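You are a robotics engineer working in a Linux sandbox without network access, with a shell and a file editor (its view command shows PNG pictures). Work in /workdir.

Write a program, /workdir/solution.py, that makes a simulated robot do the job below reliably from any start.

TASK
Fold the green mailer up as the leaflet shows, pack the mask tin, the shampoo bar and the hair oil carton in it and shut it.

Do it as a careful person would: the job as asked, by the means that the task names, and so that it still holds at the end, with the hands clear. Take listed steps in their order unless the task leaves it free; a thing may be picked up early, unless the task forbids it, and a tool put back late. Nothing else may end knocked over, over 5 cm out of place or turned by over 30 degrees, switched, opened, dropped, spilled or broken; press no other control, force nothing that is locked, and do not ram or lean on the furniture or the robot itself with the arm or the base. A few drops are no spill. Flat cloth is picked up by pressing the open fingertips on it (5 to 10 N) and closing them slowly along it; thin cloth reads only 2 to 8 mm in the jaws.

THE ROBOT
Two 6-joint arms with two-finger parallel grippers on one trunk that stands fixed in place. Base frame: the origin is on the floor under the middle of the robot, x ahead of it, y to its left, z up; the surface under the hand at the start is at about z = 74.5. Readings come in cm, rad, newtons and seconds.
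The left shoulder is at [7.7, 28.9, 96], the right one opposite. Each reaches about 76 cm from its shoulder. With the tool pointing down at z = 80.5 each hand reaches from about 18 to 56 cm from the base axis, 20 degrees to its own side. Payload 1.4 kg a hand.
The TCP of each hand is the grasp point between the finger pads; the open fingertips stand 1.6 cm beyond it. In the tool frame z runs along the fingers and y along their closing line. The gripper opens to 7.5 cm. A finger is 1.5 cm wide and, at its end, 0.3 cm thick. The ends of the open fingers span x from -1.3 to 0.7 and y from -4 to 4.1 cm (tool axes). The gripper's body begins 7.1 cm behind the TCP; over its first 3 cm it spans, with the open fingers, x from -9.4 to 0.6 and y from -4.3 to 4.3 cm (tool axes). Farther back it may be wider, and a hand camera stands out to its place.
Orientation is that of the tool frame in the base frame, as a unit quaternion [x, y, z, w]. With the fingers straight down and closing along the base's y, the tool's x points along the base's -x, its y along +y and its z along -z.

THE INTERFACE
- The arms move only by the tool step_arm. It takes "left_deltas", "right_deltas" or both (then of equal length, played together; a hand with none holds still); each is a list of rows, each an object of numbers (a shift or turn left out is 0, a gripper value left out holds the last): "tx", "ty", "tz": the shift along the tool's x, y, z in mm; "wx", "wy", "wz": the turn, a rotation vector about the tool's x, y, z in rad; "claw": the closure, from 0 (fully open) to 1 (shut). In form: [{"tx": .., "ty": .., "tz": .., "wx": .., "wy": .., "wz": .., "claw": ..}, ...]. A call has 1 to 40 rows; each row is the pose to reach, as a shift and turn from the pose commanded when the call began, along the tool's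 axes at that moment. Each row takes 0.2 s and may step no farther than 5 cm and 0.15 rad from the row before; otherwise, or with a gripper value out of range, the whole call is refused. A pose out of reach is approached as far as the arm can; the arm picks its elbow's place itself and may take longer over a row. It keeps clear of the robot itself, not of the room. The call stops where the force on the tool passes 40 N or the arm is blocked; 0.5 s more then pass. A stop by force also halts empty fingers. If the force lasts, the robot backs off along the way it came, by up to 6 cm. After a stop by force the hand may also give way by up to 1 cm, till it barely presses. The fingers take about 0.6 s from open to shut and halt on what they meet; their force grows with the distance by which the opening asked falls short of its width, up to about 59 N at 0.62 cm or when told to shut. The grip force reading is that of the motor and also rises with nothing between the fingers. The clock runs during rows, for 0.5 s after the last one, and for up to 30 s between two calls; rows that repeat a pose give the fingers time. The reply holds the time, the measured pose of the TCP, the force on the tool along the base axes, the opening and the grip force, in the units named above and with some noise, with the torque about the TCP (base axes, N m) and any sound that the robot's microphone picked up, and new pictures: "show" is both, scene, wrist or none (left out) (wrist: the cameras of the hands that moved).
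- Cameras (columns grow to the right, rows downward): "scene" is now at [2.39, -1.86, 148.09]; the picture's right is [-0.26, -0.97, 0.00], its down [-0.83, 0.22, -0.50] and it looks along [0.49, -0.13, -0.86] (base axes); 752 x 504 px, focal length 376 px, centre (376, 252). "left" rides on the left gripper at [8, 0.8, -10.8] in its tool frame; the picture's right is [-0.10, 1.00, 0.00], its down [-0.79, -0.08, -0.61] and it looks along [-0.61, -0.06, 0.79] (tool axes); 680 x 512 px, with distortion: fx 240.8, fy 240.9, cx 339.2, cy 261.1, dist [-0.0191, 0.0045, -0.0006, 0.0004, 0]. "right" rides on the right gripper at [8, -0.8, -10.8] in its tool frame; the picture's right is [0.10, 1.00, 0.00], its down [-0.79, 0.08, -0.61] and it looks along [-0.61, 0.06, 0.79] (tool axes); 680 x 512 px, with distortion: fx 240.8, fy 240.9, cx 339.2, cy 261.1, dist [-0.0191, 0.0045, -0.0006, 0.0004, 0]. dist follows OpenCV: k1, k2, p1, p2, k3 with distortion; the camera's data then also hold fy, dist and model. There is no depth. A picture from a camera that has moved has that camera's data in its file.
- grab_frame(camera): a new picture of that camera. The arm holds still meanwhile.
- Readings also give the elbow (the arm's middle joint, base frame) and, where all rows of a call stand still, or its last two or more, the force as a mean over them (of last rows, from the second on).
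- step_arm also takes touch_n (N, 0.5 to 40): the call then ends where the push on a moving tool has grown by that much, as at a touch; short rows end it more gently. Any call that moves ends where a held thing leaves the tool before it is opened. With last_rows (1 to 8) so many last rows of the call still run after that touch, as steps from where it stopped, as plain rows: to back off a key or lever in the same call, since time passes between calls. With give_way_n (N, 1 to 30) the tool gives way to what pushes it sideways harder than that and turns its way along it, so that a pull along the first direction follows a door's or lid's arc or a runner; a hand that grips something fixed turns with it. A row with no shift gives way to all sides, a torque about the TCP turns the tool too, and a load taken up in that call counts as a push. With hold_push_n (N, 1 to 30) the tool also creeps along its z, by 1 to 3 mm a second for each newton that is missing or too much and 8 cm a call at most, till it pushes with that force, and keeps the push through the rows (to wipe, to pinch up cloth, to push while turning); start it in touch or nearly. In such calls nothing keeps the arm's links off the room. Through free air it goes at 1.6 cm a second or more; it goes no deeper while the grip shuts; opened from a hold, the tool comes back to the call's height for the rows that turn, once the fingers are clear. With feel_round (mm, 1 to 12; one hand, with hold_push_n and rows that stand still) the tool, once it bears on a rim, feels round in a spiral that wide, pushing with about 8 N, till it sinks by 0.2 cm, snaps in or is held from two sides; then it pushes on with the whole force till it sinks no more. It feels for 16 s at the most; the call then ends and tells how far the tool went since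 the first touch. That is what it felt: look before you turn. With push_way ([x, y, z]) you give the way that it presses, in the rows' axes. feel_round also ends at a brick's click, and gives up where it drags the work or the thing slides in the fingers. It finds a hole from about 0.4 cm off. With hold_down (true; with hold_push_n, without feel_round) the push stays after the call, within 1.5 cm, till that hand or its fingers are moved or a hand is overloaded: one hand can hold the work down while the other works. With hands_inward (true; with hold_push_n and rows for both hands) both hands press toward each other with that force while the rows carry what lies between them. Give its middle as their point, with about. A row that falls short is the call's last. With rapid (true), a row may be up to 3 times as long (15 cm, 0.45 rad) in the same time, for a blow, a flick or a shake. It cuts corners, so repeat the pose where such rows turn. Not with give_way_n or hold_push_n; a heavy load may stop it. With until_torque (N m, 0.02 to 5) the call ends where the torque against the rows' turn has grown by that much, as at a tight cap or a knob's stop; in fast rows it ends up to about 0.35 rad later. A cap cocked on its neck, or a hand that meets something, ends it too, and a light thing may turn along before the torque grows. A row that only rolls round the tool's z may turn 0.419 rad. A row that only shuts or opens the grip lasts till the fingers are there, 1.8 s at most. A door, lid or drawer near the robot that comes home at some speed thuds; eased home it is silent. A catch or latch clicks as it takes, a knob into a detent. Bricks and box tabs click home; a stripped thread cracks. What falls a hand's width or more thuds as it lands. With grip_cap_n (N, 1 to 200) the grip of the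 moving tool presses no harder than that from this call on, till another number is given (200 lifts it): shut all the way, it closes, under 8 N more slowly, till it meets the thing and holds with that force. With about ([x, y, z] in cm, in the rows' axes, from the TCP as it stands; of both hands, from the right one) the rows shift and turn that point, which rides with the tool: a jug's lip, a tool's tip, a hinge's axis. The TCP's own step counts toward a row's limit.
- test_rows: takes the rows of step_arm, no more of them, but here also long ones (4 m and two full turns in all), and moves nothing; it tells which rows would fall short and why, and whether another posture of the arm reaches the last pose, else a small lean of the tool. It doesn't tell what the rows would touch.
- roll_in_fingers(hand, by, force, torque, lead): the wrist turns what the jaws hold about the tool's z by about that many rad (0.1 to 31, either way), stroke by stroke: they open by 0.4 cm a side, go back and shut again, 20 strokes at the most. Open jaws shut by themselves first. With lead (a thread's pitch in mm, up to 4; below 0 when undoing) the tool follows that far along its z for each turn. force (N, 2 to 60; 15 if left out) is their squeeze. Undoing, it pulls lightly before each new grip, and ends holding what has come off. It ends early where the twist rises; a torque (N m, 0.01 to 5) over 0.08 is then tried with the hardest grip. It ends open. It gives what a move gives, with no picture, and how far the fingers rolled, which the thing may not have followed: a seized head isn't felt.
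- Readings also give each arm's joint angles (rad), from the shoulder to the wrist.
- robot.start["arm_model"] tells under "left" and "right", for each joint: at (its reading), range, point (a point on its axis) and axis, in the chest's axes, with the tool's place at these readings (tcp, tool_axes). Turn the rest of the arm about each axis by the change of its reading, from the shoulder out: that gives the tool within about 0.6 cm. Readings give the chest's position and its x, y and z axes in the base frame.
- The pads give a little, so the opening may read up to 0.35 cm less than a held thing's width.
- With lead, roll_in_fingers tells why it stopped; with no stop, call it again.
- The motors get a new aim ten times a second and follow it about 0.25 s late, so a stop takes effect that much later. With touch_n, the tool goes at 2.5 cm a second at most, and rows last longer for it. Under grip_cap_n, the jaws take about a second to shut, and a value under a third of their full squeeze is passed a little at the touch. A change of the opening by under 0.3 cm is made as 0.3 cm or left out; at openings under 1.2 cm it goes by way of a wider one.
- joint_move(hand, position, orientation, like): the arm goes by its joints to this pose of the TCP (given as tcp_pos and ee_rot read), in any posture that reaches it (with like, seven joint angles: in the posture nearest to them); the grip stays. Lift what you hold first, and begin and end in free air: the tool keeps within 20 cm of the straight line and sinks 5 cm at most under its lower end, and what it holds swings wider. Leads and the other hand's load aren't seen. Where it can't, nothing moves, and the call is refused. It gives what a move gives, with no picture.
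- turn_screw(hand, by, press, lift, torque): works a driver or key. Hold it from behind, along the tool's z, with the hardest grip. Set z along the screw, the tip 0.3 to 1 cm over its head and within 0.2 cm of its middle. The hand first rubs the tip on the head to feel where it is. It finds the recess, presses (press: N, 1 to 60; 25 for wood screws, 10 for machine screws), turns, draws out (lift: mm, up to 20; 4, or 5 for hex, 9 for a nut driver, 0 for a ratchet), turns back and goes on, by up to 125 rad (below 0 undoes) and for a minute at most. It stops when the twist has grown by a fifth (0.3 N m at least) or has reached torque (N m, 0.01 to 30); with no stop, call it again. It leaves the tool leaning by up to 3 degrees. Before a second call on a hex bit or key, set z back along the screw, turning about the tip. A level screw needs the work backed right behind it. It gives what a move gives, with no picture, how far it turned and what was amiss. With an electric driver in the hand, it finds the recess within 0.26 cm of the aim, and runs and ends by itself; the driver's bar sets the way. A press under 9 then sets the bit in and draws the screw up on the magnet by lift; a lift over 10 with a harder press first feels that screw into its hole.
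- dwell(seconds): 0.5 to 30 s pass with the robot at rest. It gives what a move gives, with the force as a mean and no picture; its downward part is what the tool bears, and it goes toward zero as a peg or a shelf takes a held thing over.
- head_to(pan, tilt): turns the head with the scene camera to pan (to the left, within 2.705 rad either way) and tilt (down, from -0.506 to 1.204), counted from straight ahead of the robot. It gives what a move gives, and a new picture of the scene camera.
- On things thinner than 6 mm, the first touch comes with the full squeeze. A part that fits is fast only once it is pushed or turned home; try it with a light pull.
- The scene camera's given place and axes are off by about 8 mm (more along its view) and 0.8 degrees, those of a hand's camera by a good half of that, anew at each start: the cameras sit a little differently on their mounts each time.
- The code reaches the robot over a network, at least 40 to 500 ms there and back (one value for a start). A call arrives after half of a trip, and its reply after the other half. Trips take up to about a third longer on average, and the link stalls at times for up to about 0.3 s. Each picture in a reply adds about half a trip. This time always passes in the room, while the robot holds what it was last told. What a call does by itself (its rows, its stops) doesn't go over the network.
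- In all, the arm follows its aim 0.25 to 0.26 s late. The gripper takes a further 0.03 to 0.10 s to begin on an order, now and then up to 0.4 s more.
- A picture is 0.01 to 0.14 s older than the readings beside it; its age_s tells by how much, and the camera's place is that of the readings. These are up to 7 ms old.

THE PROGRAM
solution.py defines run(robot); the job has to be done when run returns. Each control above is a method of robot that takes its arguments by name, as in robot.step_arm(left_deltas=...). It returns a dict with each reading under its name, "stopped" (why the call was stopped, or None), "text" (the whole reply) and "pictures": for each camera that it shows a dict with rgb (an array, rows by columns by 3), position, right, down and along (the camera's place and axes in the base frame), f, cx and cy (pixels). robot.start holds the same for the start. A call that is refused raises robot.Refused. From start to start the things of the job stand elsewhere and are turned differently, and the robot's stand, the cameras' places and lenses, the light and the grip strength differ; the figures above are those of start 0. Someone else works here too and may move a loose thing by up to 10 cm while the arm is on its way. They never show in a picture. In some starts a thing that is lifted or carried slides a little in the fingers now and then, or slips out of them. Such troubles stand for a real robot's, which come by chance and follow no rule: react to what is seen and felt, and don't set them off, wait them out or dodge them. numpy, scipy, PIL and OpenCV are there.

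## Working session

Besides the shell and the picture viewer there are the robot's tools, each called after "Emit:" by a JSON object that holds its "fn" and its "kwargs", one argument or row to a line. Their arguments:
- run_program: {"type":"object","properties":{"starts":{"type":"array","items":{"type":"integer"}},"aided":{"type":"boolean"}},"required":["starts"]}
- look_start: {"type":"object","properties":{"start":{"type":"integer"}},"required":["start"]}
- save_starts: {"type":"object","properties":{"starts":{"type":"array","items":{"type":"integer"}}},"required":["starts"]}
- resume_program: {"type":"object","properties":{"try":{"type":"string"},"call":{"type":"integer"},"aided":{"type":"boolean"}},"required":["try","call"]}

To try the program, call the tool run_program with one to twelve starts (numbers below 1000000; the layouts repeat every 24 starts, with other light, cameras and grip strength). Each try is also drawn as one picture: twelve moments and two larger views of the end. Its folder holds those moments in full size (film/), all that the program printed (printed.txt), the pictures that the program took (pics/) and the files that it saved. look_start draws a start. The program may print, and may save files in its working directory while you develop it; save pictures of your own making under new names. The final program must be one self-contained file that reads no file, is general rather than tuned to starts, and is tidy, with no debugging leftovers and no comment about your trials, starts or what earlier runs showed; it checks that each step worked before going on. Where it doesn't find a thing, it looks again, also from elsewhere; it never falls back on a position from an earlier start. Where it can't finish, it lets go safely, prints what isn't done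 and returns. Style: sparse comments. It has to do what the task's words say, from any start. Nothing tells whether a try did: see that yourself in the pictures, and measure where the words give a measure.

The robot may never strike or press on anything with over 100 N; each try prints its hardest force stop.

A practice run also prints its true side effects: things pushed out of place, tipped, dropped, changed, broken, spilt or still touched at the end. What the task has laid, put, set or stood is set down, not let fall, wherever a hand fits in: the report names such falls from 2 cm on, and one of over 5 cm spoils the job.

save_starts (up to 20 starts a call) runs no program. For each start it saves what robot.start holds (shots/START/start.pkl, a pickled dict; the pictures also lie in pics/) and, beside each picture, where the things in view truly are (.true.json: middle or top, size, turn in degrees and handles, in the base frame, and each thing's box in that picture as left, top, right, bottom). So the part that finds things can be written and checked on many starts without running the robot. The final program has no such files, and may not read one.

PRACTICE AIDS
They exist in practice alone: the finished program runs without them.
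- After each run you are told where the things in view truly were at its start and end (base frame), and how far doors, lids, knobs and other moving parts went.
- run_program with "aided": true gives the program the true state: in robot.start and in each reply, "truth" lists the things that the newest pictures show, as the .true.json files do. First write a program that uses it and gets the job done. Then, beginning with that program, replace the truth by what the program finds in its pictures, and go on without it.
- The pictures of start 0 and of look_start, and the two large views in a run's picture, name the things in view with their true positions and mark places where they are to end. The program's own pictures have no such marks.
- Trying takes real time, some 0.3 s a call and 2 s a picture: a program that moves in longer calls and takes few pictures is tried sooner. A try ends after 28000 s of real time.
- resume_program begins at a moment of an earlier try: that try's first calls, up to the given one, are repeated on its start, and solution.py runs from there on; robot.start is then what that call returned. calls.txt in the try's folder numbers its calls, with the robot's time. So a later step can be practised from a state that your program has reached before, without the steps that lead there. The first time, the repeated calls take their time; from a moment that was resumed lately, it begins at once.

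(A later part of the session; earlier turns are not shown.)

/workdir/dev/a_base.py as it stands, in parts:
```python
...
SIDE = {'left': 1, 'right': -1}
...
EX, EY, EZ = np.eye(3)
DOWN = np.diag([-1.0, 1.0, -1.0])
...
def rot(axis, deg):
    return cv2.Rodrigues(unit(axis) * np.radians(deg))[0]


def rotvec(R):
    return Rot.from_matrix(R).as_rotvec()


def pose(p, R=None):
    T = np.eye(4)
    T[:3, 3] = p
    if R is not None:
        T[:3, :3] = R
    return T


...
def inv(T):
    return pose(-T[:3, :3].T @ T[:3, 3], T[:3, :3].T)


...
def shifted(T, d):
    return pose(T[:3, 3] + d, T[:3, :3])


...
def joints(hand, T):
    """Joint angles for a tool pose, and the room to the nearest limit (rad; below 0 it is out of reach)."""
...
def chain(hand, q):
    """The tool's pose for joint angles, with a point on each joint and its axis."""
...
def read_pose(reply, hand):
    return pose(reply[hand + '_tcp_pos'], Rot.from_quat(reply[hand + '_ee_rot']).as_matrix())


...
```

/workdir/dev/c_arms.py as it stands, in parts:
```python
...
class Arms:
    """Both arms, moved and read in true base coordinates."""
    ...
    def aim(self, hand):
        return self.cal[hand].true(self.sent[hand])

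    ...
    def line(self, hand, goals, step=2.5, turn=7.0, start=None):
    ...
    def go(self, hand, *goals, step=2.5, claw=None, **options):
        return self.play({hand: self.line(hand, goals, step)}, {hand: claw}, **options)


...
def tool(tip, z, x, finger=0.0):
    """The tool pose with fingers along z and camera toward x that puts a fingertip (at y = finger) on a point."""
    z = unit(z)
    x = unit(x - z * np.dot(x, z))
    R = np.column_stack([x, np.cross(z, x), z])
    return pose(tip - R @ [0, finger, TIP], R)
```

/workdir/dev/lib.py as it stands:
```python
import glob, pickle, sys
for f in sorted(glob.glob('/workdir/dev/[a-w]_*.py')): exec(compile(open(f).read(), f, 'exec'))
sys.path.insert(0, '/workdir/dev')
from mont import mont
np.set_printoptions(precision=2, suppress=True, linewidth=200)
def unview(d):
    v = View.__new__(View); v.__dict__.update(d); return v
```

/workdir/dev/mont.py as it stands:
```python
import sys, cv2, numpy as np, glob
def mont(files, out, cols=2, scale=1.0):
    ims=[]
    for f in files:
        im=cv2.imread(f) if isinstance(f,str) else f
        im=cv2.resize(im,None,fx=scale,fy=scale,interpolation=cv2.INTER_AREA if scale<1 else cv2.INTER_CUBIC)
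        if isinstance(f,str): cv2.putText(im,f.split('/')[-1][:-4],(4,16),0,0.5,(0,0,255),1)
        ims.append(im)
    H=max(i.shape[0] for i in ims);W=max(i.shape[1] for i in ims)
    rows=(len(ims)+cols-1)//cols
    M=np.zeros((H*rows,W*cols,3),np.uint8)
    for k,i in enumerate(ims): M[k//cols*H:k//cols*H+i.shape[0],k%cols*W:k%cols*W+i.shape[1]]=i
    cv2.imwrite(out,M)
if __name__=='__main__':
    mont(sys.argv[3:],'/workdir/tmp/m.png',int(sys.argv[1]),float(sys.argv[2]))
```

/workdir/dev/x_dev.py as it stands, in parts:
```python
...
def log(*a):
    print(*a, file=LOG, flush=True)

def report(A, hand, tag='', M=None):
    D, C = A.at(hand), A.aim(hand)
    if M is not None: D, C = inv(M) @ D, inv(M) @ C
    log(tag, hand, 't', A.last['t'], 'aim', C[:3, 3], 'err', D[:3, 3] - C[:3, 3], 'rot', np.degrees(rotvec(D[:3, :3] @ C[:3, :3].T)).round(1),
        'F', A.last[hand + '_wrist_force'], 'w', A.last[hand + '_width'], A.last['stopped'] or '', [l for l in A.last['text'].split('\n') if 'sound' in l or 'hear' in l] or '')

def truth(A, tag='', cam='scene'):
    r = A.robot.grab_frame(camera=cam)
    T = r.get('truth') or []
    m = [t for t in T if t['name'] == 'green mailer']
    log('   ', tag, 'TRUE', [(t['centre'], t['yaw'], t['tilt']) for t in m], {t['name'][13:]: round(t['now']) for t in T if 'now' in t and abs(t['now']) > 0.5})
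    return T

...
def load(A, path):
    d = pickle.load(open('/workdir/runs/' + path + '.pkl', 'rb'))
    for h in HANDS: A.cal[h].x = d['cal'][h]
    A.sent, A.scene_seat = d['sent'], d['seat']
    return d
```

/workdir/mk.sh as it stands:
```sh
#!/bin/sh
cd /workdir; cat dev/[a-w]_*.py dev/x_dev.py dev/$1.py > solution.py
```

```bash
cd /workdir; cat > lg <<'E'
#!/bin/sh
cat $(ls -d /workdir/runs/*/ | tail -1)log.txt
E
chmod +x lg; ./lg
```

```text
z 0.8 right t 77.9 aim [ 0.01 -0.02  2.45] err [-0.03  0.27  0.17] rot [0.1 0.  0.1] F [-2.0, -1.4, 1.0] w 7.51  
z 0.5 right t 78.9 aim [ 0.01 -0.02  2.15] err [0.   0.26 0.24] rot [-0.   0.   0.1] F [-0.7, -1.2, 0.9] w 7.51  
z 0.3 right t 79.8 aim [ 0.01 -0.02  1.95] err [-0.1   0.27  0.25] rot [0.2 0.  0.1] F [3.1, 1.3, 0.4] w 7.51  
z 0.1 right t 80.7 aim [ 0.01 -0.02  1.75] err [-0.04  0.27  0.29] rot [0.2 0.1 0.1] F [0.6, -0.2, 0.0] w 7.51  
z -0.1 right t 81.7 aim [ 0.01 -0.02  1.55] err [0.   0.3  0.34] rot [ 0.2  0.1 -0. ] F [-0.5, -1.0, 2.3] w 7.48  
z -0.3 right t 82.6 aim [ 0.01 -0.02  1.35] err [-0.02  0.28  0.53] rot [0.2 0.1 0.1] F [1.1, -0.4, 2.5] w 7.48  
z -0.6 right t 83.6 aim [ 0.01 -0.02  1.05] err [-0.03  0.28  0.81] rot [0.2 0.1 0.1] F [0.4, -1.0, 3.2] w 7.48  
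z -0.9 right t 84.5 aim [ 0.01 -0.02  0.75] err [-0.08  0.26  1.1 ] rot [0.2 0.1 0.1] F [-1.4, -1.5, 4.1] w 7.48  
h 0.4 left t 88.6 aim [-24.99  -0.     2.58] err [-0.04 -0.23  0.14] rot [-0.4  0.2  0. ] F [-1.5, 0.3, 0.1] w 2.99  
h 0.1 left t 89.6 aim [-24.99  -0.     2.28] err [ 0.   -0.22  0.19] rot [-0.4  0.2  0. ] F [-1.2, 1.2, 1.6] w 2.99  
h -0.2 left t 90.5 aim [-24.99  -0.     1.98] err [-0.06 -0.28  0.09] rot [-0.6  0.2  0.1] F [-1.1, 0.3, -0.5] w 2.99  
h -0.4 left t 91.5 aim [-24.99  -0.     1.78] err [-0.13 -0.21  0.24] rot [-0.5  0.2  0.2] F [-3.7, -0.9, 2.8] w 2.99  
x -23.5 left t 93.2 aim [-23.99  -0.     1.88] err [-0.43  0.18  0.15] rot [-0.6  0.2  0.5] F [-0.8, 2.4, 1.2] w 2.99  
x -23 left t 94.4 aim [-23.49  -0.     1.88] err [-0.52  0.28  0.17] rot [-0.4  0.3  0.8] F [1.7, 3.3, 1.6] w 2.99  
x -22.6 left t 95.5 aim [-23.09  -0.     1.88] err [-0.53  0.32  0.14] rot [-0.4  0.1  0.9] F [2.2, 3.4, 2.3] w 2.99  
x -22.2 left t 96.7 aim [-22.69  -0.     1.88] err [-0.54  0.35  0.14] rot [-0.1  0.   1. ] F [1.5, 2.9, 2.6] w 2.99  
    pushed TRUE [([38.9, -7.1, 74.6], -90.0, 0)] {}
up 0.3 left t 98.4 aim [-22.69  -0.     2.48] err [-0.51  0.2  -0.28] rot [-0.2  0.1  0.9] F [2.4, 3.7, -2.2] w 3.02  
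    up TRUE [([38.9, -7.1, 74.6], -90.0, 0)] {}
up 1 left t 100.1 aim [-22.64  -0.     3.18] err [-0.12 -0.06 -0.46] rot [-0.2  0.4  0.1] F [2.2, 1.5, -2.3] w 2.99  
    up TRUE [([38.9, -7.1, 74.6], -90.0, 0)] {}
up 2 left t 102.3 aim [-22.49  -0.     4.18] err [-0.12  0.04 -0.29] rot [0.1 0.3 0. ] F [1.6, -0.1, -1.2] w 2.99  
    up TRUE [([38.9, -7.1, 74.6], -90.0, 0)] {}
up 3 left t 104.4 aim [-22.24  -0.     5.17] err [-0.09 -0.06 -0.45] rot [-0.2  0.3  0.1] F [-0.5, -0.4, -0.1] w 2.99  
    up TRUE [([38.9, -7.1, 74.6], -90.0, 0)] {}
    off TRUE [([38.9, -7.1, 74.6], -90.0, 0)] {}
h 0.4 left t 109.2 aim [-24.22  -0.     2.61] err [ 0.   -0.05  0.29] rot [ 0.1 -0.3 -0. ] F [0.3, -0.5, 1.2] w 2.99  
h 0.1 left t 110.2 aim [-24.22  -0.     2.31] err [ 0.07 -0.08  0.27] rot [-0.  -0.3 -0.1] F [-0.4, 1.1, 2.2] w 2.99  
h -0.2 left t 111.1 aim [-24.22  -0.     2.01] err [-0.03 -0.05  0.23] rot [-0.1 -0.3  0. ] F [-0.7, 0.0, 1.5] w 2.99  
h -0.4 left t 112.0 aim [-24.22  -0.     1.81] err [ 0.01 -0.05  0.27] rot [-0.1 -0.3  0. ] F [1.3, 0.3, 0.5] w 2.99  
x -23.5 left t 113.8 aim [-23.22  -0.     1.91] err [-0.02  0.    0.19] rot [ 0.  -0.4  0.1] F [0.5, 0.0, -0.4] w 2.99  
x -23 left t 115.1 aim [-22.72  -0.     1.91] err [-0.07  0.04  0.21] rot [-0.1 -0.4  0.2] F [-1.8, 0.7, 1.4] w 2.99  
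x -22.6 left t 116.3 aim [-22.32  -0.     1.91] err [-0.21  0.1   0.19] rot [ 0.1 -0.4  0.2] F [0.8, 0.6, 1.4] w 2.99  
x -22.2 left t 117.5 aim [-21.92  -0.     1.91] err [-0.56  0.1   0.19] rot [-0.2 -0.2  0.6] F [0.9, 3.5, 1.2] w 2.99  
    pushed TRUE [([38.9, -7.1, 74.6], -90.0, 0)] {}
up 0.3 left t 119.2 aim [-21.91  -0.     2.51] err [-0.52  0.07 -0.25] rot [-0.1  0.1  0.6] F [3.7, 1.5, -3.0] w 3.02  
    up TRUE [([38.9, -7.1, 74.6], -90.0, 0)] {}
up 1 left t 120.9 aim [-21.87  -0.     3.21] err [-0.1  -0.09 -0.24] rot [-0.2  0.1 -0. ] F [-0.4, -0.6, -3.5] w 2.99  
    up TRUE [([38.9, -7.1, 74.6], -90.0, 0)] {}
up 2 left t 123.0 aim [-21.72  -0.     4.21] err [-0.12 -0.13 -0.3 ] rot [-0.3  0.1  0.1] F [0.0, -0.4, -0.9] w 2.99  
    up TRUE [([38.9, -7.1, 74.6], -90.0, 0)] {}
up 3 left t 125.2 aim [-21.47  -0.     5.21] err [-0.15 -0.21 -0.44] rot [-0.5  0.1  0. ] F [0.2, -0.2, -0.8] w 2.99  
    up TRUE [([38.9, -7.1, 74.6], -90.0, 0)] {}
    off TRUE [([38.9, -7.1, 74.6], -90.0, 0)] {}
h 0.4 left t 130.0 aim [-23.48  -0.     2.38] err [0.17 0.17 0.11] rot [ 0.1 -0.4 -0.3] F [0.0, 0.4, 1.1] w 2.99  
h 0.1 left t 130.9 aim [-23.48  -0.     2.08] err [0.17 0.28 0.15] rot [ 0.3 -0.4 -0.2] F [-0.1, 0.2, 1.1] w 2.99  
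h -0.2 left t 131.9 aim [-23.48  -0.     1.78] err [0.17 0.1  0.12] rot [ 0.2 -0.4 -0.3] F [-1.1, 0.6, 0.9] w 2.99  
h -0.4 left t 132.8 aim [-23.48  -0.     1.58] err [0.1  0.13 0.26] rot [ 0.2 -0.4 -0.1] F [0.9, 0.1, 1.6] w 2.99  
x -23.5 left t 134.6 aim [-22.48  -0.     1.68] err [-0.14 -0.03  0.13] rot [ 0.3  0.5 -0.4] F [0.2, 1.7, 1.9] w 2.99  
x -23 left t 135.9 aim [-21.98  -0.     1.68] err [-0.38 -0.09  0.12] rot [ 0.2  0.5 -0.2] F [-1.7, 0.6, 1.0] w 2.99  
x -22.6 left t 137.1 aim [-21.58  -0.     1.68] err [-0.3  -0.12  0.17] rot [ 0.1  0.3 -0.3] F [-1.4, 2.3, 1.2] w 3.02  
x -22.2 left t 138.2 aim [-21.18  -0.     1.68] err [-0.49 -0.14  0.16] rot [-0.1  0.5 -0.2] F [-1.5, 2.6, 1.2] w 3.02  
    pushed TRUE [([38.9, -7.1, 74.6], -90.0, 0)] {}
up 0.3 left t 139.9 aim [-21.17  -0.     2.28] err [-0.51 -0.12 -0.32] rot [-0.1  0.6 -0.2] F [-0.3, 1.3, -1.3] w 3.02  
    up TRUE [([38.9, -7.1, 74.6], -90.0, 0)] {}
up 1 left t 141.7 aim [-21.13  -0.     2.98] err [-0.55 -0.13 -0.53] rot [-0.2  0.7 -0.1] F [0.5, 1.6, -0.3] w 3.02  
    up TRUE [([38.9, -7.1, 74.6], -90.0, 0)] {'left wall top': 1, 'left outer wall': 2}
up 2 left t 143.8 aim [-20.98  -0.     3.98] err [-0.27 -0.17 -0.43] rot [-0.2  0.6 -0.2] F [-0.4, 0.0, -1.3] w 2.99  
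    up TRUE [([38.9, -7.1, 74.6], -90.0, 0)] {'left inner wall': 1, 'left wall top': 1}
up 3 left t 145.9 aim [-20.73  -0.     4.98] err [-0.37 -0.12 -0.46] rot [-0.2  0.6 -0.1] F [-0.5, 0.6, -2.8] w 2.99  
    up TRUE [([38.9, -7.1, 74.6], -90.0, 0)] {'left inner wall': 1, 'left wall top': 1}
    off TRUE [([38.9, -7.1, 74.6], -90.0, 0)] {'left inner wall': 1, 'left wall top': 1}
```

```bash
cd /workdir
cat > dev/e1.py <<'E'

def run(robot):
    A = Arms(robot)
    M = load(A, '007_start13/cal')['M']
    H = lambda z: M @ tool(np.array([0, 0, z]), -EZ, np.array([0, -1., 0]))
    A.go('right', H(12), H(1), claw=0)
    A.go('right', H(-4), step=0.5); report(A, 'right', 'hold', M)
    for tilt, down in ((55, -1.5), (5, -0.5), (25, -0.5)):
        z = np.array([np.sin(np.radians(tilt)), 0, -np.cos(np.radians(tilt))])
        def P(x, h):
            T = tool(np.array([x, 0, h]), z, -EY, 1.5)
            if T[2, 1] > 0: T = tool(np.array([x, 0, h]), z, -EY, -1.5)
            return M @ T
        A.go('left', P(-24.5, 8), P(-24.5, 1), claw=0.6)
        A.go('left', P(-24.5, down), P(-21, down), step=0.3); report(A, 'left', f'tilt {tilt}', M)
        truth(A, 'pushed', 'left')
        for h in (1, 2, 3, 4, 6):
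            A.go('left', P(-21 + h * h / 15, h), step=0.25); report(A, 'left', f'up {h}', M); truth(A, 'up', 'left')
        A.go('left', P(-26, 6))
        truth(A, 'off', 'left')
E
./mk.sh e1
```

```text
(no output)
```

Emit:
{"fn": "resume_program", "kwargs": {
  "try": "007_start13",
  "call": 41,
  "aided": true
}}

```text
start 13: the program ran to its end; ended at 145 s after 47 calls; force stops 0; side effects: mailer is still touched; picture: runs/009_start13/film.png
truly, at the start (base frame, cm): green mailer middle [38.9, -7.1, 74.6], turned -90.0 degrees; mask tin middle [38.2, -43.1, 75.7], turned 57.0 degrees; green mailer inside top [39.3, -7.1, 74.8], turned -90.0 degrees; shampoo bar middle [55.9, 18.4, 75.5], turned -15.0 degrees; hair oil carton middle [60.5, 10.7, 75.6], turned 95.0 degrees; green mailer right front ear middle [30.2, -19.0, 74.6], turned to -0.0 degrees (shut 90.0, open 0.0); green mailer right outer wall middle [38.8, -20.1, 74.6], turned to -0.0 degrees (shut 90.0, open 0.0); green mailer front wall middle [30.1, -7.0, 74.6], turned to 0.0 degrees (shut 90.0, open 0.0); green mailer right wall top middle [38.8, -23.6, 74.6], turned to 0.0 degrees (shut 90.0, open 0.0); green mailer right inner wall middle [38.7, -27.0, 74.6], turned to 0.0 degrees (shut 90.0, open 0.0); green mailer right back ear middle [47.5, -19.2, 74.6], turned to 0.0 degrees (shut 90.0, open 0.0); green mailer back wall middle [47.7, -7.2, 74.6], turned to -0.0 degrees (shut 90.0, open 0.0); green mailer left front ear middle [30.4, 5.0, 74.6], turned to -0.0 degrees (shut 90.0, open 0.0); green mailer left outer wall middle [39.0, 5.9, 74.6], turned to -0.0 degrees (shut 90.0, open 0.0); green mailer right lid wing middle [56.3, -18.3, 74.6],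 turned to 0.0 degrees (shut 90.0, open 0.0); green mailer left wall top middle [39.1, 9.4, 74.6], turned to 0.0 degrees (shut 90.0, open 0.0)
truly, at the end (base frame, cm): green mailer middle [38.9, -7.1, 74.6], turned -90.0 degrees; mask tin middle [38.2, -43.1, 75.7], turned 57.0 degrees; green mailer inside top [39.3, -7.1, 74.8], turned -90.0 degrees; shampoo bar middle [55.9, 18.4, 75.5], turned -15.0 degrees; hair oil carton middle [60.5, 10.7, 75.6], turned 95.0 degrees; green mailer back wall middle [47.8, -7.2, 74.6], turned to 0.0 degrees (shut 90.0, open 0.0); green mailer front wall middle [30.2, -7.1, 74.7], turned to 0.1 degrees (shut 90.0, open 0.0); green mailer left inner wall middle [39.1, 12.8, 74.9], turned to -1.6 degrees (shut 90.0, open 0.0); green mailer left wall top middle [39.1, 9.3, 74.7], turned to 4.8 degrees (shut 90.0, open 0.0); green mailer right outer wall middle [38.8, -20.1, 74.7], turned to 0.1 degrees (shut 90.0, open 0.0); green mailer left outer wall middle [39.0, 5.9, 74.7], turned to 0.1 degrees (shut 90.0, open 0.0); green mailer right back ear middle [47.5, -19.2, 74.7], turned to 0.0 degrees (shut 90.0, open 0.0); green mailer left back ear middle [47.7, 4.8, 74.7], turned to 0.0 degrees (shut 90.0, open 0.0); green mailer right front ear middle [30.2, -19.1, 74.7], turned to 0.0 degrees (shut 90.0, open 0.0); green mailer left front ear middle [30.4, 4.9, 74.7], turned to 0.0 degrees (shut 90.0, open 0.0); green mailer right wall top middle [38.8, -23.6, 74.7], turned to -0.0 degrees (shut 90.0, open 0.0)
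truly, parts that move: green mailer right front ear turns from 90 (shut) to 0 (open) degrees: -0 at the start, -0 to -0 on the way, 0 at the end; green mailer right outer wall turns from 90 (shut) to 0 (open) degrees: -0 at the start, -0 to 0.1 on the way, 0.1 at the end; green mailer front wall turns from 90 (shut) to 0 (open) degrees: 0 at the start, 0 to 0.1 on the way, 0.1 at the end; green mailer right wall top turns from 90 (shut) to 0 (open) degrees: 0 at the start, 0 to 0 on the way, -0 at the end; green mailer right inner wall turns from 90 (shut) to 0 (open) degrees: 0 at the start, 0 to 0 on the way, 0 at the end; green mailer right back ear turns from 90 (shut) to 0 (open) degrees: 0 at the start, 0 to 0 on the way, 0 at the end; green mailer back wall turns from 90 (shut) to 0 (open) degrees: -0 at the start, -0 to -0 on the way, 0 at the end; green mailer left front ear turns from 90 (shut) to 0 (open) degrees: -0 at the start, -0 to -0 on the way, 0 at the end
```

```bash
cd /workdir; ./lg
```

```text
hold right t 80.0 aim [ 0.01 -0.02 -2.35] err [-0.09  0.11  3.92] rot [-0.1  0.2  0.1] F [-4.1, -3.2, 17.1] w 7.48  
tilt 55 left t 88.3 aim [-21.49  -0.     0.68] err [-1.55  1.06  1.29] rot [ 0.2 -0.9  2.6] F [1.4, 11.6, 8.2] w 2.99  
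    pushed TRUE [([38.9, -7.1, 74.6], -90.0, 0)] {}
up 1 left t 91.7 aim [-21.42  -0.     3.18] err [-0.93  0.25 -0.62] rot [0.5 1.8 0.7] F [2.1, 1.5, -2.2] w 2.99  
    up TRUE [([38.9, -7.1, 74.6], -90.0, 0)] {}
up 2 left t 93.8 aim [-21.22  -0.     4.17] err [-0.34  0.04 -0.62] rot [0.1 1.2 0. ] F [1.2, 1.2, -0.7] w 2.99  
    up TRUE [([38.9, -7.1, 74.6], -90.0, 0)] {}
up 3 left t 95.9 aim [-20.89  -0.     5.17] err [-0.32  0.02 -0.55] rot [ 0.1  1.1 -0.1] F [0.5, -0.4, -0.6] w 2.99  
    up TRUE [([38.9, -7.1, 74.6], -90.0, 0)] {}
up 4 left t 98.0 aim [-20.42  -0.     6.17] err [-0.26 -0.05 -0.57] rot [-0.3  1.1 -0. ] F [1.1, 0.5, -1.5] w 2.99  
    up TRUE [([38.9, -7.1, 74.6], -90.0, 0)] {}
up 6 left t 101.3 aim [-19.09  -0.     8.17] err [-0.19 -0.02 -0.38] rot [-0.2  0.7 -0.1] F [1.2, -0.1, -0.7] w 2.99  
    up TRUE [([38.9, -7.1, 74.6], -90.0, 0)] {}
    off TRUE [([38.9, -7.1, 74.6], -90.0, 0)] {}
tilt 5 left t 110.5 aim [-19.65  -0.     1.27] err [-1.47 -0.04  0.38] rot [-0.3  2.1 -0.1] F [-0.9, 4.1, 3.4] w 2.99  
    pushed TRUE [([38.9, -7.1, 74.6], -90.0, 0)] {}
up 1 left t 113.1 aim [-19.58  -0.     2.77] err [-1.54 -0.05 -0.52] rot [-0.3  2.7 -0.2] F [0.1, 2.5, -2.0] w 3.02  
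    up TRUE [([38.9, -7.1, 74.6], -90.0, 0)] {'left wall top': 1, 'left outer wall': 2}
up 2 left t 115.2 aim [-19.38  -0.     3.77] err [-1.6  -0.03 -0.57] rot [-0.3  2.9 -0.4] F [0.7, 3.4, -0.5] w 3.02  
    up TRUE [([38.9, -7.1, 74.6], -90.0, 0)] {'left inner wall': 2, 'left wall top': 3, 'left outer wall': 4}
up 3 left t 117.3 aim [-19.05  -0.     4.77] err [-1.72 -0.02 -0.52] rot [-0.7  3.2 -0.3] F [1.3, 3.3, 0.2] w 3.02  
    up TRUE [([38.9, -7.1, 74.6], -90.0, 0)] {'left inner wall': 6, 'left wall top': 6, 'left outer wall': 6}
up 4 left t 119.4 aim [-18.58  -0.     5.77] err [-0.53  0.04 -0.45] rot [ 0.   1.3 -0.3] F [0.1, 0.7, -1.0] w 2.99  
    up TRUE [([38.9, -7.1, 74.6], -90.0, 0)] {}
up 6 left t 122.6 aim [-17.25  -0.     7.77] err [-0.4   0.14 -0.42] rot [ 0.1  1.1 -0.2] F [0.8, 0.2, -1.0] w 2.99  
    up TRUE [([38.9, -7.1, 74.6], -90.0, 0)] {}
    off TRUE [([38.9, -7.1, 74.6], -90.0, 0)] {}
tilt 25 left t 130.8 aim [-20.34  -0.     1.63] err [-1.46  0.04  0.33] rot [-0.2  2.2  0.9] F [-1.1, 5.4, 6.0] w 3.02  
    pushed TRUE [([38.9, -7.1, 74.6], -90.0, 0)] {}
up 1 left t 133.4 aim [-20.27  -0.     3.13] err [-1.53  0.   -0.73] rot [-0.   2.8  0.7] F [0.0, 4.2, -1.7] w 3.02  
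    up TRUE [([38.9, -7.1, 74.6], -90.0, 0)] {'left outer wall': 2}
up 2 left t 135.5 aim [-20.07  -0.     4.13] err [-1.64  0.02 -1.06] rot [0.1 3.5 0.4] F [-0.3, 4.4, -0.1] w 3.02  
    up TRUE [([38.9, -7.1, 74.6], -90.0, 0)] {'left inner wall': 2, 'left wall top': 2, 'left outer wall': 3}
up 3 left t 137.7 aim [-19.74  -0.     5.13] err [-1.79  0.01 -0.81] rot [-0.   3.7  0.4] F [1.0, 4.2, -0.4] w 3.02  
    up TRUE [([38.9, -7.1, 74.6], -90.0, 0)] {'left inner wall': 5, 'left wall top': 5, 'left outer wall': 5}
up 4 left t 139.8 aim [-19.27  -0.     6.13] err [-1.9   0.03 -0.81] rot [-0.1  4.   0.5] F [-0.6, 5.0, -0.3] w 3.02  
    up TRUE [([38.9, -7.1, 74.6], -90.0, 0)] {'left inner wall': 9, 'left wall top': 9, 'left outer wall': 6}
up 6 left t 143.1 aim [-17.94  -0.     8.13] err [-1.93  0.   -0.73] rot [-0.2  4.   0.5] F [-4.6, 4.2, 0.2] w 3.02  
    up TRUE [([38.9, -7.1, 74.6], -90.0, 0)] {'left inner wall': 15, 'left wall top': 23, 'left outer wall': 7}
    off TRUE [([38.9, -7.1, 74.6], -90.0, 0)] {'left inner wall': -2, 'left wall top': 5}
```

```bash
cd /workdir
cat > dev/e1.py <<'E'

def run(robot):
    A = Arms(robot)
    M = load(A, '007_start13/cal')['M']
    H = lambda z: M @ tool(np.array([1, 4.5, z]), -EZ, EX)
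    A.go('right', H(12), H(1), claw=0.5)
    A.go('right', H(-4), step=0.5); report(A, 'right', 'hold', M)
    def P(r, th, tilt, fin, dz=0):
        z = np.array([0, np.sin(np.radians(tilt)), -np.cos(np.radians(tilt))])
        p = np.array([-3, -5.65 - r * np.cos(np.radians(th)), r * np.sin(np.radians(th)) + dz])
        T = tool(p, z, -EX, fin)
        if T[2, 1] > 0: T = tool(p, z, -EX, -fin)
        return M @ T
    A.go('left', P(7.5, 0, 25, 1.5, 10), P(7.5, 0, 25, 1.5, 1), claw=0.6)
    A.go('left', P(7.5, 0, 25, 1.5, -.5), P(4.3, 0, 25, 1.5, -.5), step=0.3); report(A, 'left', 'push', M)
    for th in (15, 30, 45, 60):
        r = 6.3
        T = shifted(P(r, th, 25, 1.5, 0.4), M[:3, :3] @ (2.0 * np.array([0, np.cos(np.radians(th)), -np.sin(np.radians(th))])))
        A.go('left', T, step=0.25); truth(A, f'up {th}', 'left')
    A.go('left', P(9, 60, 25, 1.5)); truth(A, 'off', 'left')
    A.go('left', P(9, 30, 45, 0, 2), P(9, 0, 45, 0, 0.7), claw=1)
    A.go('left', P(5, 0, 45, 0, 0.7), step=.5); truth(A, 'under', 'left')
    for top in (75, 90, 110, 130, 150):
        A.go('left', *[P(5, th, 45, 0) for th in np.arange(20, top + 1, 5)], step=1); truth(A, f'at {top}', 'left'); report(A, 'left', 'at', M)
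        A.go('left', *[P(5, th, 45, 0) for th in np.arange(top, 19, -10)], step=1); truth(A, 'off', 'left')
        A.last = robot.dwell(seconds=10); truth(A, '10 s', 'left')
    A.last = robot.dwell(seconds=30); truth(A, '30 s', 'left')
    A.last = robot.dwell(seconds=30); truth(A, '30 s', 'left')
E
./mk.sh e1
```

```text
(no output)
```

Emit:
{"fn": "resume_program", "kwargs": {
  "try": "007_start13",
  "call": 41,
  "aided": true
}}

```text
start 13: the program ran to its end; ended at 261 s after 51 calls; force stops 0; side effects: mailer is still touched; mailer back is still touched; picture: runs/010_start13/film.png
truly, at the start (base frame, cm): green mailer middle [38.9, -7.1, 74.6], turned -90.0 degrees; mask tin middle [38.2, -43.1, 75.7], turned 57.0 degrees; green mailer inside top [39.3, -7.1, 74.8], turned -90.0 degrees; shampoo bar middle [55.9, 18.4, 75.5], turned -15.0 degrees; hair oil carton middle [60.5, 10.7, 75.6], turned 95.0 degrees; green mailer right front ear middle [30.2, -19.0, 74.6], turned to -0.0 degrees (shut 90.0, open 0.0); green mailer right outer wall middle [38.8, -20.1, 74.6], turned to -0.0 degrees (shut 90.0, open 0.0); green mailer front wall middle [30.1, -7.0, 74.6], turned to 0.0 degrees (shut 90.0, open 0.0); green mailer right wall top middle [38.8, -23.6, 74.6], turned to 0.0 degrees (shut 90.0, open 0.0); green mailer right inner wall middle [38.7, -27.0, 74.6], turned to 0.0 degrees (shut 90.0, open 0.0); green mailer right back ear middle [47.5, -19.2, 74.6], turned to 0.0 degrees (shut 90.0, open 0.0); green mailer back wall middle [47.7, -7.2, 74.6], turned to -0.0 degrees (shut 90.0, open 0.0); green mailer left front ear middle [30.4, 5.0, 74.6], turned to -0.0 degrees (shut 90.0, open 0.0); green mailer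 left outer wall middle [39.0, 5.9, 74.6], turned to -0.0 degrees (shut 90.0, open 0.0); green mailer right lid wing middle [56.3, -18.3, 74.6], turned to 0.0 degrees (shut 90.0, open 0.0); green mailer left wall top middle [39.1, 9.4, 74.6], turned to 0.0 degrees (shut 90.0, open 0.0)
truly, at the end (base frame, cm): green mailer middle [39.0, -7.1, 74.6], turned -90.0 degrees; mask tin middle [38.2, -43.1, 75.7], turned 57.0 degrees; green mailer inside top [39.4, -7.1, 74.8], turned -90.0 degrees; shampoo bar middle [55.9, 18.4, 75.5], turned -15.0 degrees; hair oil carton middle [60.5, 10.7, 75.6], turned 95.0 degrees; green mailer back wall middle [47.8, -7.2, 74.6], turned to 0.0 degrees (shut 90.0, open 0.0); green mailer right back ear middle [47.5, -19.1, 74.7], turned to 0.0 degrees (shut 90.0, open 0.0); green mailer right outer wall middle [38.9, -20.1, 74.7], turned to 0.0 degrees (shut 90.0, open 0.0); green mailer lid middle [56.4, -7.2, 74.6], turned to -0.0 degrees (shut 90.0, open 0.0); green mailer front wall middle [30.2, -7.0, 74.6], turned to -0.0 degrees (shut 90.0, open 0.0); green mailer left back ear middle [47.7, 4.8, 74.7], turned to 0.0 degrees (shut 90.0, open 0.0); green mailer left outer wall middle [39.1, 5.9, 74.6], turned to 0.0 degrees (shut 90.0, open 0.0); green mailer right wall top middle [38.8, -23.6, 74.7], turned to -0.0 degrees (shut 90.0, open 0.0); green mailer right lid wing middle [56.4, -18.2, 74.6], turned to 0.0 degrees (shut 90.0, open 0.0); green mailer right front ear middle [30.2, -19.0, 74.6], turned to 0.0 degrees (shut 90.0, open 0.0); green mailer left lid wing middle [56.5, 3.8, 74.6], turned to -0.0 degrees (shut 90.0, open 0.0)
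truly, parts that move: green mailer right front ear turns from 90 (shut) to 0 (open) degrees: -0 at the start, -0 to -0 on the way, 0 at the end; green mailer right outer wall turns from 90 (shut) to 0 (open) degrees: -0 at the start, -0 to -0 on the way, 0 at the end; green mailer front wall turns from 90 (shut) to 0 (open) degrees: 0 at the start, 0 to 0 on the way, -0 at the end; green mailer right wall top turns from 90 (shut) to 0 (open) degrees: 0 at the start, 0 to 0 on the way, -0 at the end; green mailer right inner wall turns from 90 (shut) to 0 (open) degrees: 0 at the start, 0 to 0 on the way, 0 at the end; green mailer right back ear turns from 90 (shut) to 0 (open) degrees: 0 at the start, 0 to 0 on the way, 0 at the end; green mailer back wall turns from 90 (shut) to 0 (open) degrees: -0 at the start, -0 to -0 on the way, 0 at the end; green mailer left front ear turns from 90 (shut) to 0 (open) degrees: -0 at the start, -0 to -0 on the way, 0 at the end
```

```bash
cd /workdir; ./lg
```

```text
hold right t 80.2 aim [ 1.01  4.48 -2.35] err [0.04 0.12 3.94] rot [ 0.3 -0.6 -0.3] F [-2.9, -0.8, 16.5] w 3.8  
push left t 87.4 aim [-3.   -9.29  1.63] err [-13.49   0.32  11.32] rot [-5.8 -6.  27.8] F [-1.2, 0.9, 0.1] w 2.99  
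    up 15 TRUE [([38.9, -7.1, 74.6], -90.0, 0)] {}
    up 30 TRUE [([38.9, -7.1, 74.6], -90.0, 0)] {}
    up 45 TRUE [([38.9, -7.1, 74.6], -90.0, 0)] {}
    up 60 TRUE [([38.9, -7.1, 74.6], -90.0, 0)] {}
    off TRUE [([38.9, -7.1, 74.6], -90.0, 0)] {}
    under TRUE [([38.9, -7.1, 74.6], -90.0, 0)] {}
    at 75 TRUE [([38.9, -7.1, 74.6], -90.0, 0)] {}
at left t 106.1 aim [-3.   -8.11  6.  ] err [-18.05   6.14  15.56] rot [-21.2  -9.7  27. ] F [-1.9, 0.3, -1.3] w 0.0  
    off TRUE [([38.9, -7.1, 74.6], -90.0, 0)] {}
    10 s TRUE [([38.9, -7.1, 74.6], -90.0, 0)] {}
    at 90 TRUE [([38.9, -7.1, 74.6], -90.0, 0)] {}
at left t 123.7 aim [-3.   -6.82  6.17] err [-18.6    6.07  15.06] rot [-21.4  -9.8  26.8] F [-2.5, 1.8, -1.5] w 0.0  
    off TRUE [([38.9, -7.1, 74.6], -90.0, 0)] {}
    10 s TRUE [([38.9, -7.1, 74.6], -90.0, 0)] {}
    at 110 TRUE [([38.9, -7.1, 74.6], -90.0, 0)] {}
at left t 142.5 aim [-3.   -5.11  5.86] err [-19.2    5.66  14.45] rot [-21.2  -9.9  27. ] F [-2.4, 1.4, -0.5] w 0.0  
    off TRUE [([38.9, -7.1, 74.6], -90.0, 0)] {}
    10 s TRUE [([38.9, -7.1, 74.6], -90.0, 0)] {}
    at 130 TRUE [([38.9, -7.1, 74.6], -90.0, 0)] {}
at left t 162.5 aim [-3.  -3.6  5. ] err [-19.42   5.36  14.14] rot [-21.  -10.1  27. ] F [-0.5, 0.0, 1.1] w 0.0  
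    off TRUE [([38.9, -7.1, 74.6], -90.0, 0)] {}
    10 s TRUE [([38.9, -7.1, 74.6], -90.0, 0)] {}
    at 150 TRUE [([38.9, -7.1, 74.6], -90.0, 0)] {}
at left t 183.7 aim [-3.   -2.49  3.67] err [-19.54   4.62  13.86] rot [-21.  -10.1  26.8] F [0.0, 0.2, 1.6] w 0.0  
    off TRUE [([38.9, -7.1, 74.6], -90.0, 0)] {}
    10 s TRUE [([39.0, -7.1, 74.6], -90.0, 0)] {}
    30 s TRUE [([39.0, -7.1, 74.6], -90.0, 0)] {}
    30 s TRUE [([39.0, -7.1, 74.6], -90.0, 0)] {}
```

```bash
cd /workdir; python3 dev/mont.py 2 0.8 runs/010_start13/film/0[0-3]*.png; cat runs/010_start13/calls.txt | sed -n 42,48p
```

```text
42 77.4 s step_arm
43 80.2 s step_arm
44 83.4 s step_arm
45 87.4 s step_arm
46 90.0 s step_arm
47 90.2 s grab_frame
48 92.1 s step_arm
```

View /workdir/tmp/m.png

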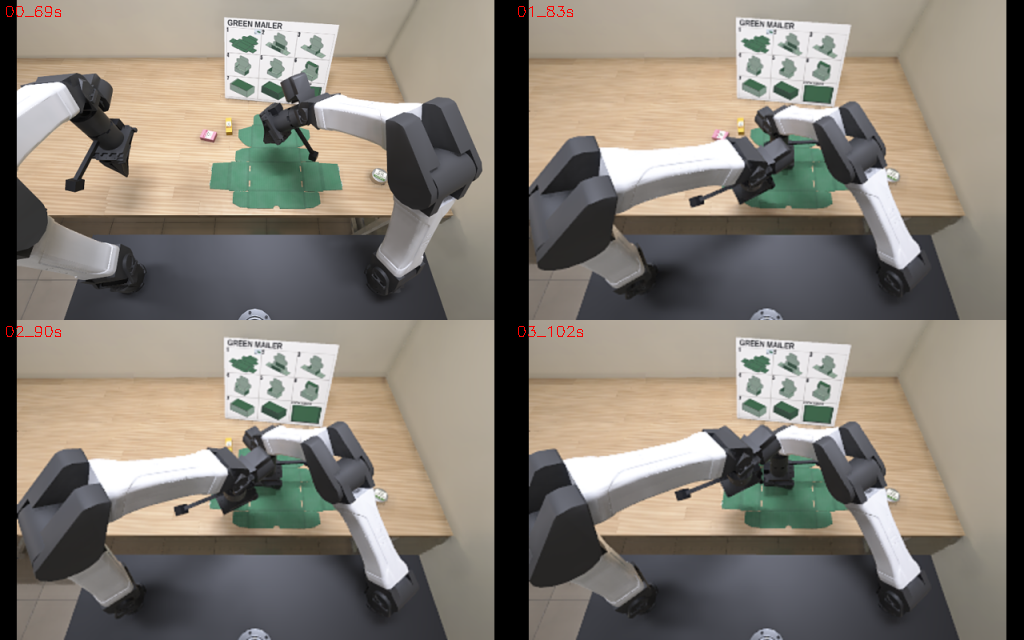

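```bash
cd /workdir; cat > dev/e1.py <<'E'

def rows_for(A, h, path):
    rows = []
    for T in path:
        D = inv(A.sent[h]) @ T
        rows.append(dict(zip(('tx', 'ty', 'tz', 'wx', 'wy', 'wz'), np.r_[D[:3, 3] * 10, rotvec(D[:3, :3])].tolist())))
    return rows

def run(robot):
    A = Arms(robot)
    rng = np.random.default_rng(1)
    def rnd(h, p):
        return pose(p, rot(EZ, -SIDE[h] * rng.uniform(-70, 150)) @ rot(EY, rng.uniform(-50, 25)) @ rot(EX, rng.uniform(-40, 40)) @ DOWN)
    A.go('left', pose([32, 36, 92], DOWN))
    data = []
    for i in range(16):
        while True:
            R = rnd('right', [rng.uniform(32, 48), rng.uniform(-12, 0), 84])
            if min(joints('right', P)[1] for P in A.line('right', [R])) > 0.1: break
        A.go('right', R, claw=i % 2)
        A.go('left', A.aim('left'), claw=(i // 2) % 2)
        for j in range(25):
            while True:
                L = rnd('left', R[:3, 3] + [rng.uniform(-14, 14), rng.uniform(-3, 5), rng.uniform(-4, 6)])
                path = A.line('left', [shifted(L, [0, 24, 0])], 8, 30)[-6:] + [shifted(L, [0, y, 0]) for y in np.arange(23.25, -0.1, -0.75)]
                if min(joints('left', P)[1] for P in path) > 0.05: break
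            r = robot.test_rows(left_deltas=rows_for(A, 'left', path))
            data.append((A.last, path, r['text']))
            if i == 0 and j < 4: log(r['text'][:700])
    pickle.dump(data, open('clear.pkl', 'wb'))
    r = robot.step_arm(left_deltas=rows_for(A, 'left', A.line('left', [pose(R[:3, 3], DOWN)])))
    log(r['stopped'], {k: v for k, v in r.items() if not k.startswith(('left_', 'right_', 'text', 'chest', 'truth'))})
E
./mk.sh e1
```

```text
(no output)
```

Emit:
{"fn": "run_program", "kwargs": {
  "starts": [13],
  "aided": true
}}

```text
start 13: the program ran to its end; ended at 180 s after 434 calls; force stops 0; side effects: none; picture: runs/011_start13/film.png
truly, at the start (base frame, cm): green mailer middle [38.9, -7.1, 74.6], turned -90.0 degrees; mask tin middle [38.2, -43.1, 75.7], turned 57.0 degrees; green mailer inside top [39.3, -7.1, 74.8], turned -90.0 degrees; shampoo bar middle [55.9, 18.4, 75.5], turned -15.0 degrees; hair oil carton middle [60.5, 10.7, 75.6], turned 95.0 degrees; green mailer right front ear middle [30.2, -19.0, 74.6], turned to -0.0 degrees (shut 90.0, open 0.0); green mailer right outer wall middle [38.8, -20.1, 74.6], turned to -0.0 degrees (shut 90.0, open 0.0); green mailer front wall middle [30.1, -7.0, 74.6], turned to 0.0 degrees (shut 90.0, open 0.0); green mailer right wall top middle [38.8, -23.6, 74.6], turned to 0.0 degrees (shut 90.0, open 0.0); green mailer right inner wall middle [38.7, -27.0, 74.6], turned to 0.0 degrees (shut 90.0, open 0.0); green mailer right back ear middle [47.5, -19.2, 74.6], turned to 0.0 degrees (shut 90.0, open 0.0); green mailer back wall middle [47.7, -7.2, 74.6], turned to -0.0 degrees (shut 90.0, open 0.0); green mailer left front ear middle [30.4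, 5.0, 74.6], turned to -0.0 degrees (shut 90.0, open 0.0); green mailer left outer wall middle [39.0, 5.9, 74.6], turned to -0.0 degrees (shut 90.0, open 0.0); green mailer right lid wing middle [56.3, -18.3, 74.6], turned to 0.0 degrees (shut 90.0, open 0.0); green mailer left wall top middle [39.1, 9.4, 74.6], turned to 0.0 degrees (shut 90.0, open 0.0)
truly, at the end (base frame, cm): green mailer middle [38.9, -7.1, 74.6], turned -90.0 degrees; mask tin middle [38.2, -43.1, 75.7], turned 57.0 degrees; green mailer inside top [39.3, -7.1, 74.8], turned -90.0 degrees; shampoo bar middle [55.9, 18.4, 75.5], turned -15.0 degrees; hair oil carton middle [60.5, 10.7, 75.6], turned 95.0 degrees; green mailer back wall middle [47.7, -7.2, 74.6], turned to -0.0 degrees (shut 90.0, open 0.0); green mailer front wall middle [30.1, -7.0, 74.6], turned to 0.0 degrees (shut 90.0, open 0.0); green mailer left inner wall middle [39.1, 12.8, 74.6], turned to 0.0 degrees (shut 90.0, open 0.0); green mailer left outer wall middle [39.0, 5.9, 74.6], turned to -0.0 degrees (shut 90.0, open 0.0); green mailer left back ear middle [47.7, 4.8, 74.6], turned to 0.0 degrees (shut 90.0, open 0.0); green mailer left wall top middle [39.1, 9.4, 74.6], turned to 0.0 degrees (shut 90.0, open 0.0); green mailer right outer wall middle [38.8, -20.1, 74.6], turned to -0.0 degrees (shut 90.0, open 0.0); green mailer right back ear middle [47.5, -19.2, 74.6], turned to 0.0 degrees (shut 90.0, open 0.0); green mailer lid middle [56.4, -7.2, 74.6], turned to -0.0 degrees (shut 90.0, open 0.0); green mailer left front ear middle [30.4, 5.0, 74.6], turned to -0.0 degrees (shut 90.0, open 0.0); green mailer right front ear middle [30.2, -19.0, 74.6], turned to -0.0 degrees (shut 90.0, open 0.0)
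truly, parts that move: green mailer right front ear turns from 90 (shut) to 0 (open) degrees: -0 at the start, -0 to -0 on the way, -0 at the end; green mailer right outer wall turns from 90 (shut) to 0 (open) degrees: -0 at the start, -0 to -0 on the way, -0 at the end; green mailer front wall turns from 90 (shut) to 0 (open) degrees: 0 at the start, 0 to 0 on the way, 0 at the end; green mailer right wall top turns from 90 (shut) to 0 (open) degrees: 0 at the start, 0 to 0 on the way, 0 at the end; green mailer right inner wall turns from 90 (shut) to 0 (open) degrees: 0 at the start, 0 to 0 on the way, 0 at the end; green mailer right back ear turns from 90 (shut) to 0 (open) degrees: 0 at the start, 0 to 0 on the way, 0 at the end; green mailer back wall turns from 90 (shut) to 0 (open) degrees: -0 at the start, -0 to -0 on the way, -0 at the end; green mailer left front ear turns from 90 (shut) to 0 (open) degrees: -0 at the start, -0 to -0 on the way, -0 at the end
```

```bash
cd /workdir; ./lg
```

```text
left hand would fall short: row 29, 30, 31, 32, 33, 34, 35, 36 (row 29: the arm would meet the other arm; short by 0.4 cm and 0.0 rad; no clear posture reaches the last pose from here; it does with the tool turned by [-0.489, -0.087, -0.175] rad about the base axes)
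every row is in reach
left hand would fall short: row 11, 12, 13, 14, 15, 16, 17, 18, 19, 20, 21, 22, 23, 24, 25, 26, 27, 28, 29, 30, 31, 32, 33, 34, 35, 36, 37 (row 11: the arm would meet the other arm; short by 1.0 cm and 0.0 rad; no clear posture reaches the last pose from here)
left hand would fall short: row 29, 30, 31, 32, 33, 34, 35, 36 (row 29: the arm would meet the other arm; short by 0.4 cm and 0.0 rad; no clear posture reaches the last pose from here; it does with the tool turned by [-0.471, -0.209, 0.105] rad about the base axes)
None {'stopped': None, 't': 180.2, 'left hand out of reach, approached as far as the arm can': 'row 8 (row 8: the arm would meet the other arm; short by 0.4 cm and 0.0 rad)', "left joints allow a turn about the tool's z of": [0.0, -1.047], 'head pan, tilt': [-0.232, 1.143], 'pictures': {}}
```

```bash
cd /workdir; cat > tmp/clear.py <<'E'
exec(open('dev/lib.py').read())
import re
data=pickle.load(open('runs/011_start13/clear.pkl','rb'))
def frames(h,T):
    q=joints(h,T)[0]; _,p,a=chain(h,q); s=SIDE[h]
    up=a[4]*s; n=a[3]; fw=np.cross(n,up)
    return T, pose(p[4],np.column_stack([fw,n,up])), p[2], p[3]
hit=[];free=[]
from collections import Counter
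print(Counter(re.search(r'\(row \d+: ([^;]*);',t).group(1) if 'short' in t else 'ok' for _,_,t in data))
for last,path,t in data:
    R=read_pose(last,'right'); w=(last['left_width'],last['right_width'])
    m=re.search(r'\(row (\d+): ([^;]*); short by ([\d.]+)',t)
    if m and 'other arm' in m.group(2):
        k=int(m.group(1))-1
        if k>len(path)-31:
            hit.append((frames('left',shifted(path[k],[0,min(.75,float(m.group(3))),0])),frames('right',R),w))
    elif not m: free.append((frames('left',path[-1]),frames('right',R),w))
print(len(hit),len(free))
def segd(A0,A1,B0,B1):
    d1=A1-A0;d2=B1-B0;r=A0-B0;a=(d1*d1).sum(-1)+1e-9;e=(d2*d2).sum(-1)+1e-9;f=(d2*r).sum(-1);c=(d1*r).sum(-1);b=(d1*d2).sum(-1)
    s=np.clip((b*f-c*e)/(a*e-b*b+1e-9),0,1);t=np.clip((b*s+f)/e,0,1);s=np.clip((b*t-c)/a,0,1)
    return np.linalg.norm(r+d1*s[...,None]-d2*t[...,None],axis=-1)
names=['cyl','camx','camz','cam','stalk','bx0','bx1','by','bz','br','fr','fy','fz','m5up','m5dn','m5r','l4r','l4y','fore','tipr','fx0','fx1']
x0=np.array([3.3,8,-10.8,2.5,1,-8,-0.8,3,-8,2,1.7,1.5,-4.5,7,0,3.3,3.3,1.5,4,1,-8,-1.])
def caps(D,i,x):
    cyl,camx,camz,cam,stalk,bx0,bx1,by,bz,br,fr,fy,fz,m5up,m5dn,m5r,l4r,l4y,fore,tipr,fx0,fx1=x
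    T=np.array([d[i][0] for d in D]);W=np.array([d[i][1] for d in D]);E=np.array([d[i][2] for d in D]);P4=np.array([d[i][3] for d in D]);w=np.array([d[2][i] for d in D])/2
    def t(p,dy=0): return T[:,:3,:3]@np.array(p,float)+T[:,:3,3]+T[:,:3,1]*(dy*w)[:,None]
    u=lambda p: W[:,:3,:3]@np.array(p,float)+W[:,:3,3]
    cy=.8*(1-2*i)
    C=[(t([-4.4,0,-10]),t([-4.4,0,-17]),cyl),(t([camx,cy,camz]),t([camx,cy,camz]),cam),(t([camx,cy,camz]),t([-2,0,-12.3]),stalk),
       (u([0,0,m5dn]),u([0,0,m5up]),m5r),(u([-7.4,-l4y,0]),u([-7.4,l4y,0]),l4r),(E,P4,fore),(t([bx0,-by,bz]),t([bx0,by,bz]),br),(t([bx1,-by,bz]),t([bx1,by,bz]),br)]
    for s in (1,-1):
        C+=[(t([bx0,s*by,bz]),t([bx1,s*by,bz]),br),(t([fx0,s*fy,fz-1],s),t([fx1,s*fy,fz],s),fr),(t([0,s*.2,1],s),t([-1,s*1.2,-4],s),tipr)]
    return np.stack([c[0] for c in C],1),np.stack([c[1] for c in C],1),np.array([c[2] for c in C])
def dist(D,x,arg=False):
    a0,a1,ra=caps(D,0,x);b0,b1,rb=caps(D,1,x)
    d=(segd(a0[:,:,None],a1[:,:,None],b0[:,None],b1[:,None])-ra[:,None]-rb[None]).reshape(len(D),-1)
    return (d.min(1),[tuple(sorted(divmod(int(k),len(ra)))) for k in d.argmin(1)]) if arg else d.min(1)
print('start',np.percentile(dist(hit,x0),[0,5,25,50,75,95,100]))
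f=lambda x: np.r_[dist(hit,x[:-1])-x[-1],np.minimum(0,dist(free,x[:-1])-x[-1]),(x[:-1]-x0)*.25]
x=least_squares(f,np.r_[x0,1],loss='soft_l1',f_scale=.4).x
print(dict(zip(names+['margin'],x.round(1).tolist())))
d,k=dist(hit,x[:-1],True); print(np.percentile(d-x[-1],[0,5,25,50,75,95,100]))
for key,n in Counter(k).most_common(14): print(key,n,np.percentile([a-x[-1] for a,b in zip(d,k) if b==key],[0,50,100]))
E
python3 tmp/clear.py
```

```text
Counter({'the arm would meet the other arm': 261, 'ok': 131, "the arm would meet the robot's body": 8})
245 131
start [-3.99 -3.51 -2.12 -0.63  0.01  0.84  1.51]
{'cyl': 1.7, 'camx': 9.9, 'camz': -12.8, 'cam': 2.3, 'stalk': 1.0, 'bx0': -9.5, 'bx1': 0.9, 'by': 4.0, 'bz': -8.4, 'br': 1.5, 'fr': 1.5, 'fy': 2.3, 'fz': -4.1, 'm5up': 7.2, 'm5dn': -0.1, 'm5r': 4.6, 'l4r': 5.7, 'l4y': 0.8, 'fore': 3.1, 'tipr': 1.4, 'fx0': -9.6, 'fx1': 1.8, 'margin': -2.8}
[-1.26 -0.77 -0.28  0.03  0.32  0.9   1.58]
(3, 3) 87 [-1.12 -0.03  1.58]
(3, 4) 36 [-0.9   0.03  0.81]
(3, 6) 35 [-1.26  0.06  1.31]
(3, 9) 16 [-0.7   0.12  1.2 ]
(1, 3) 11 [-0.29  0.18  1.29]
(3, 12) 6 [-0.58 -0.01  0.48]
(9, 11) 5 [-0.18  0.06  0.12]
(6, 8) 4 [-0.16 -0.01  0.68]
(3, 11) 4 [0.18 0.45 0.9 ]
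(8, 11) 3 [-0.11  0.02  0.16]
(8, 8) 3 [-0.22 -0.06 -0.05]
(4, 5) 3 [-0.73 -0.05  0.55]
(9, 9) 3 [-0.15 -0.01  1.15]
(7, 9) 2 [-0.07 -0.05 -0.03]
```

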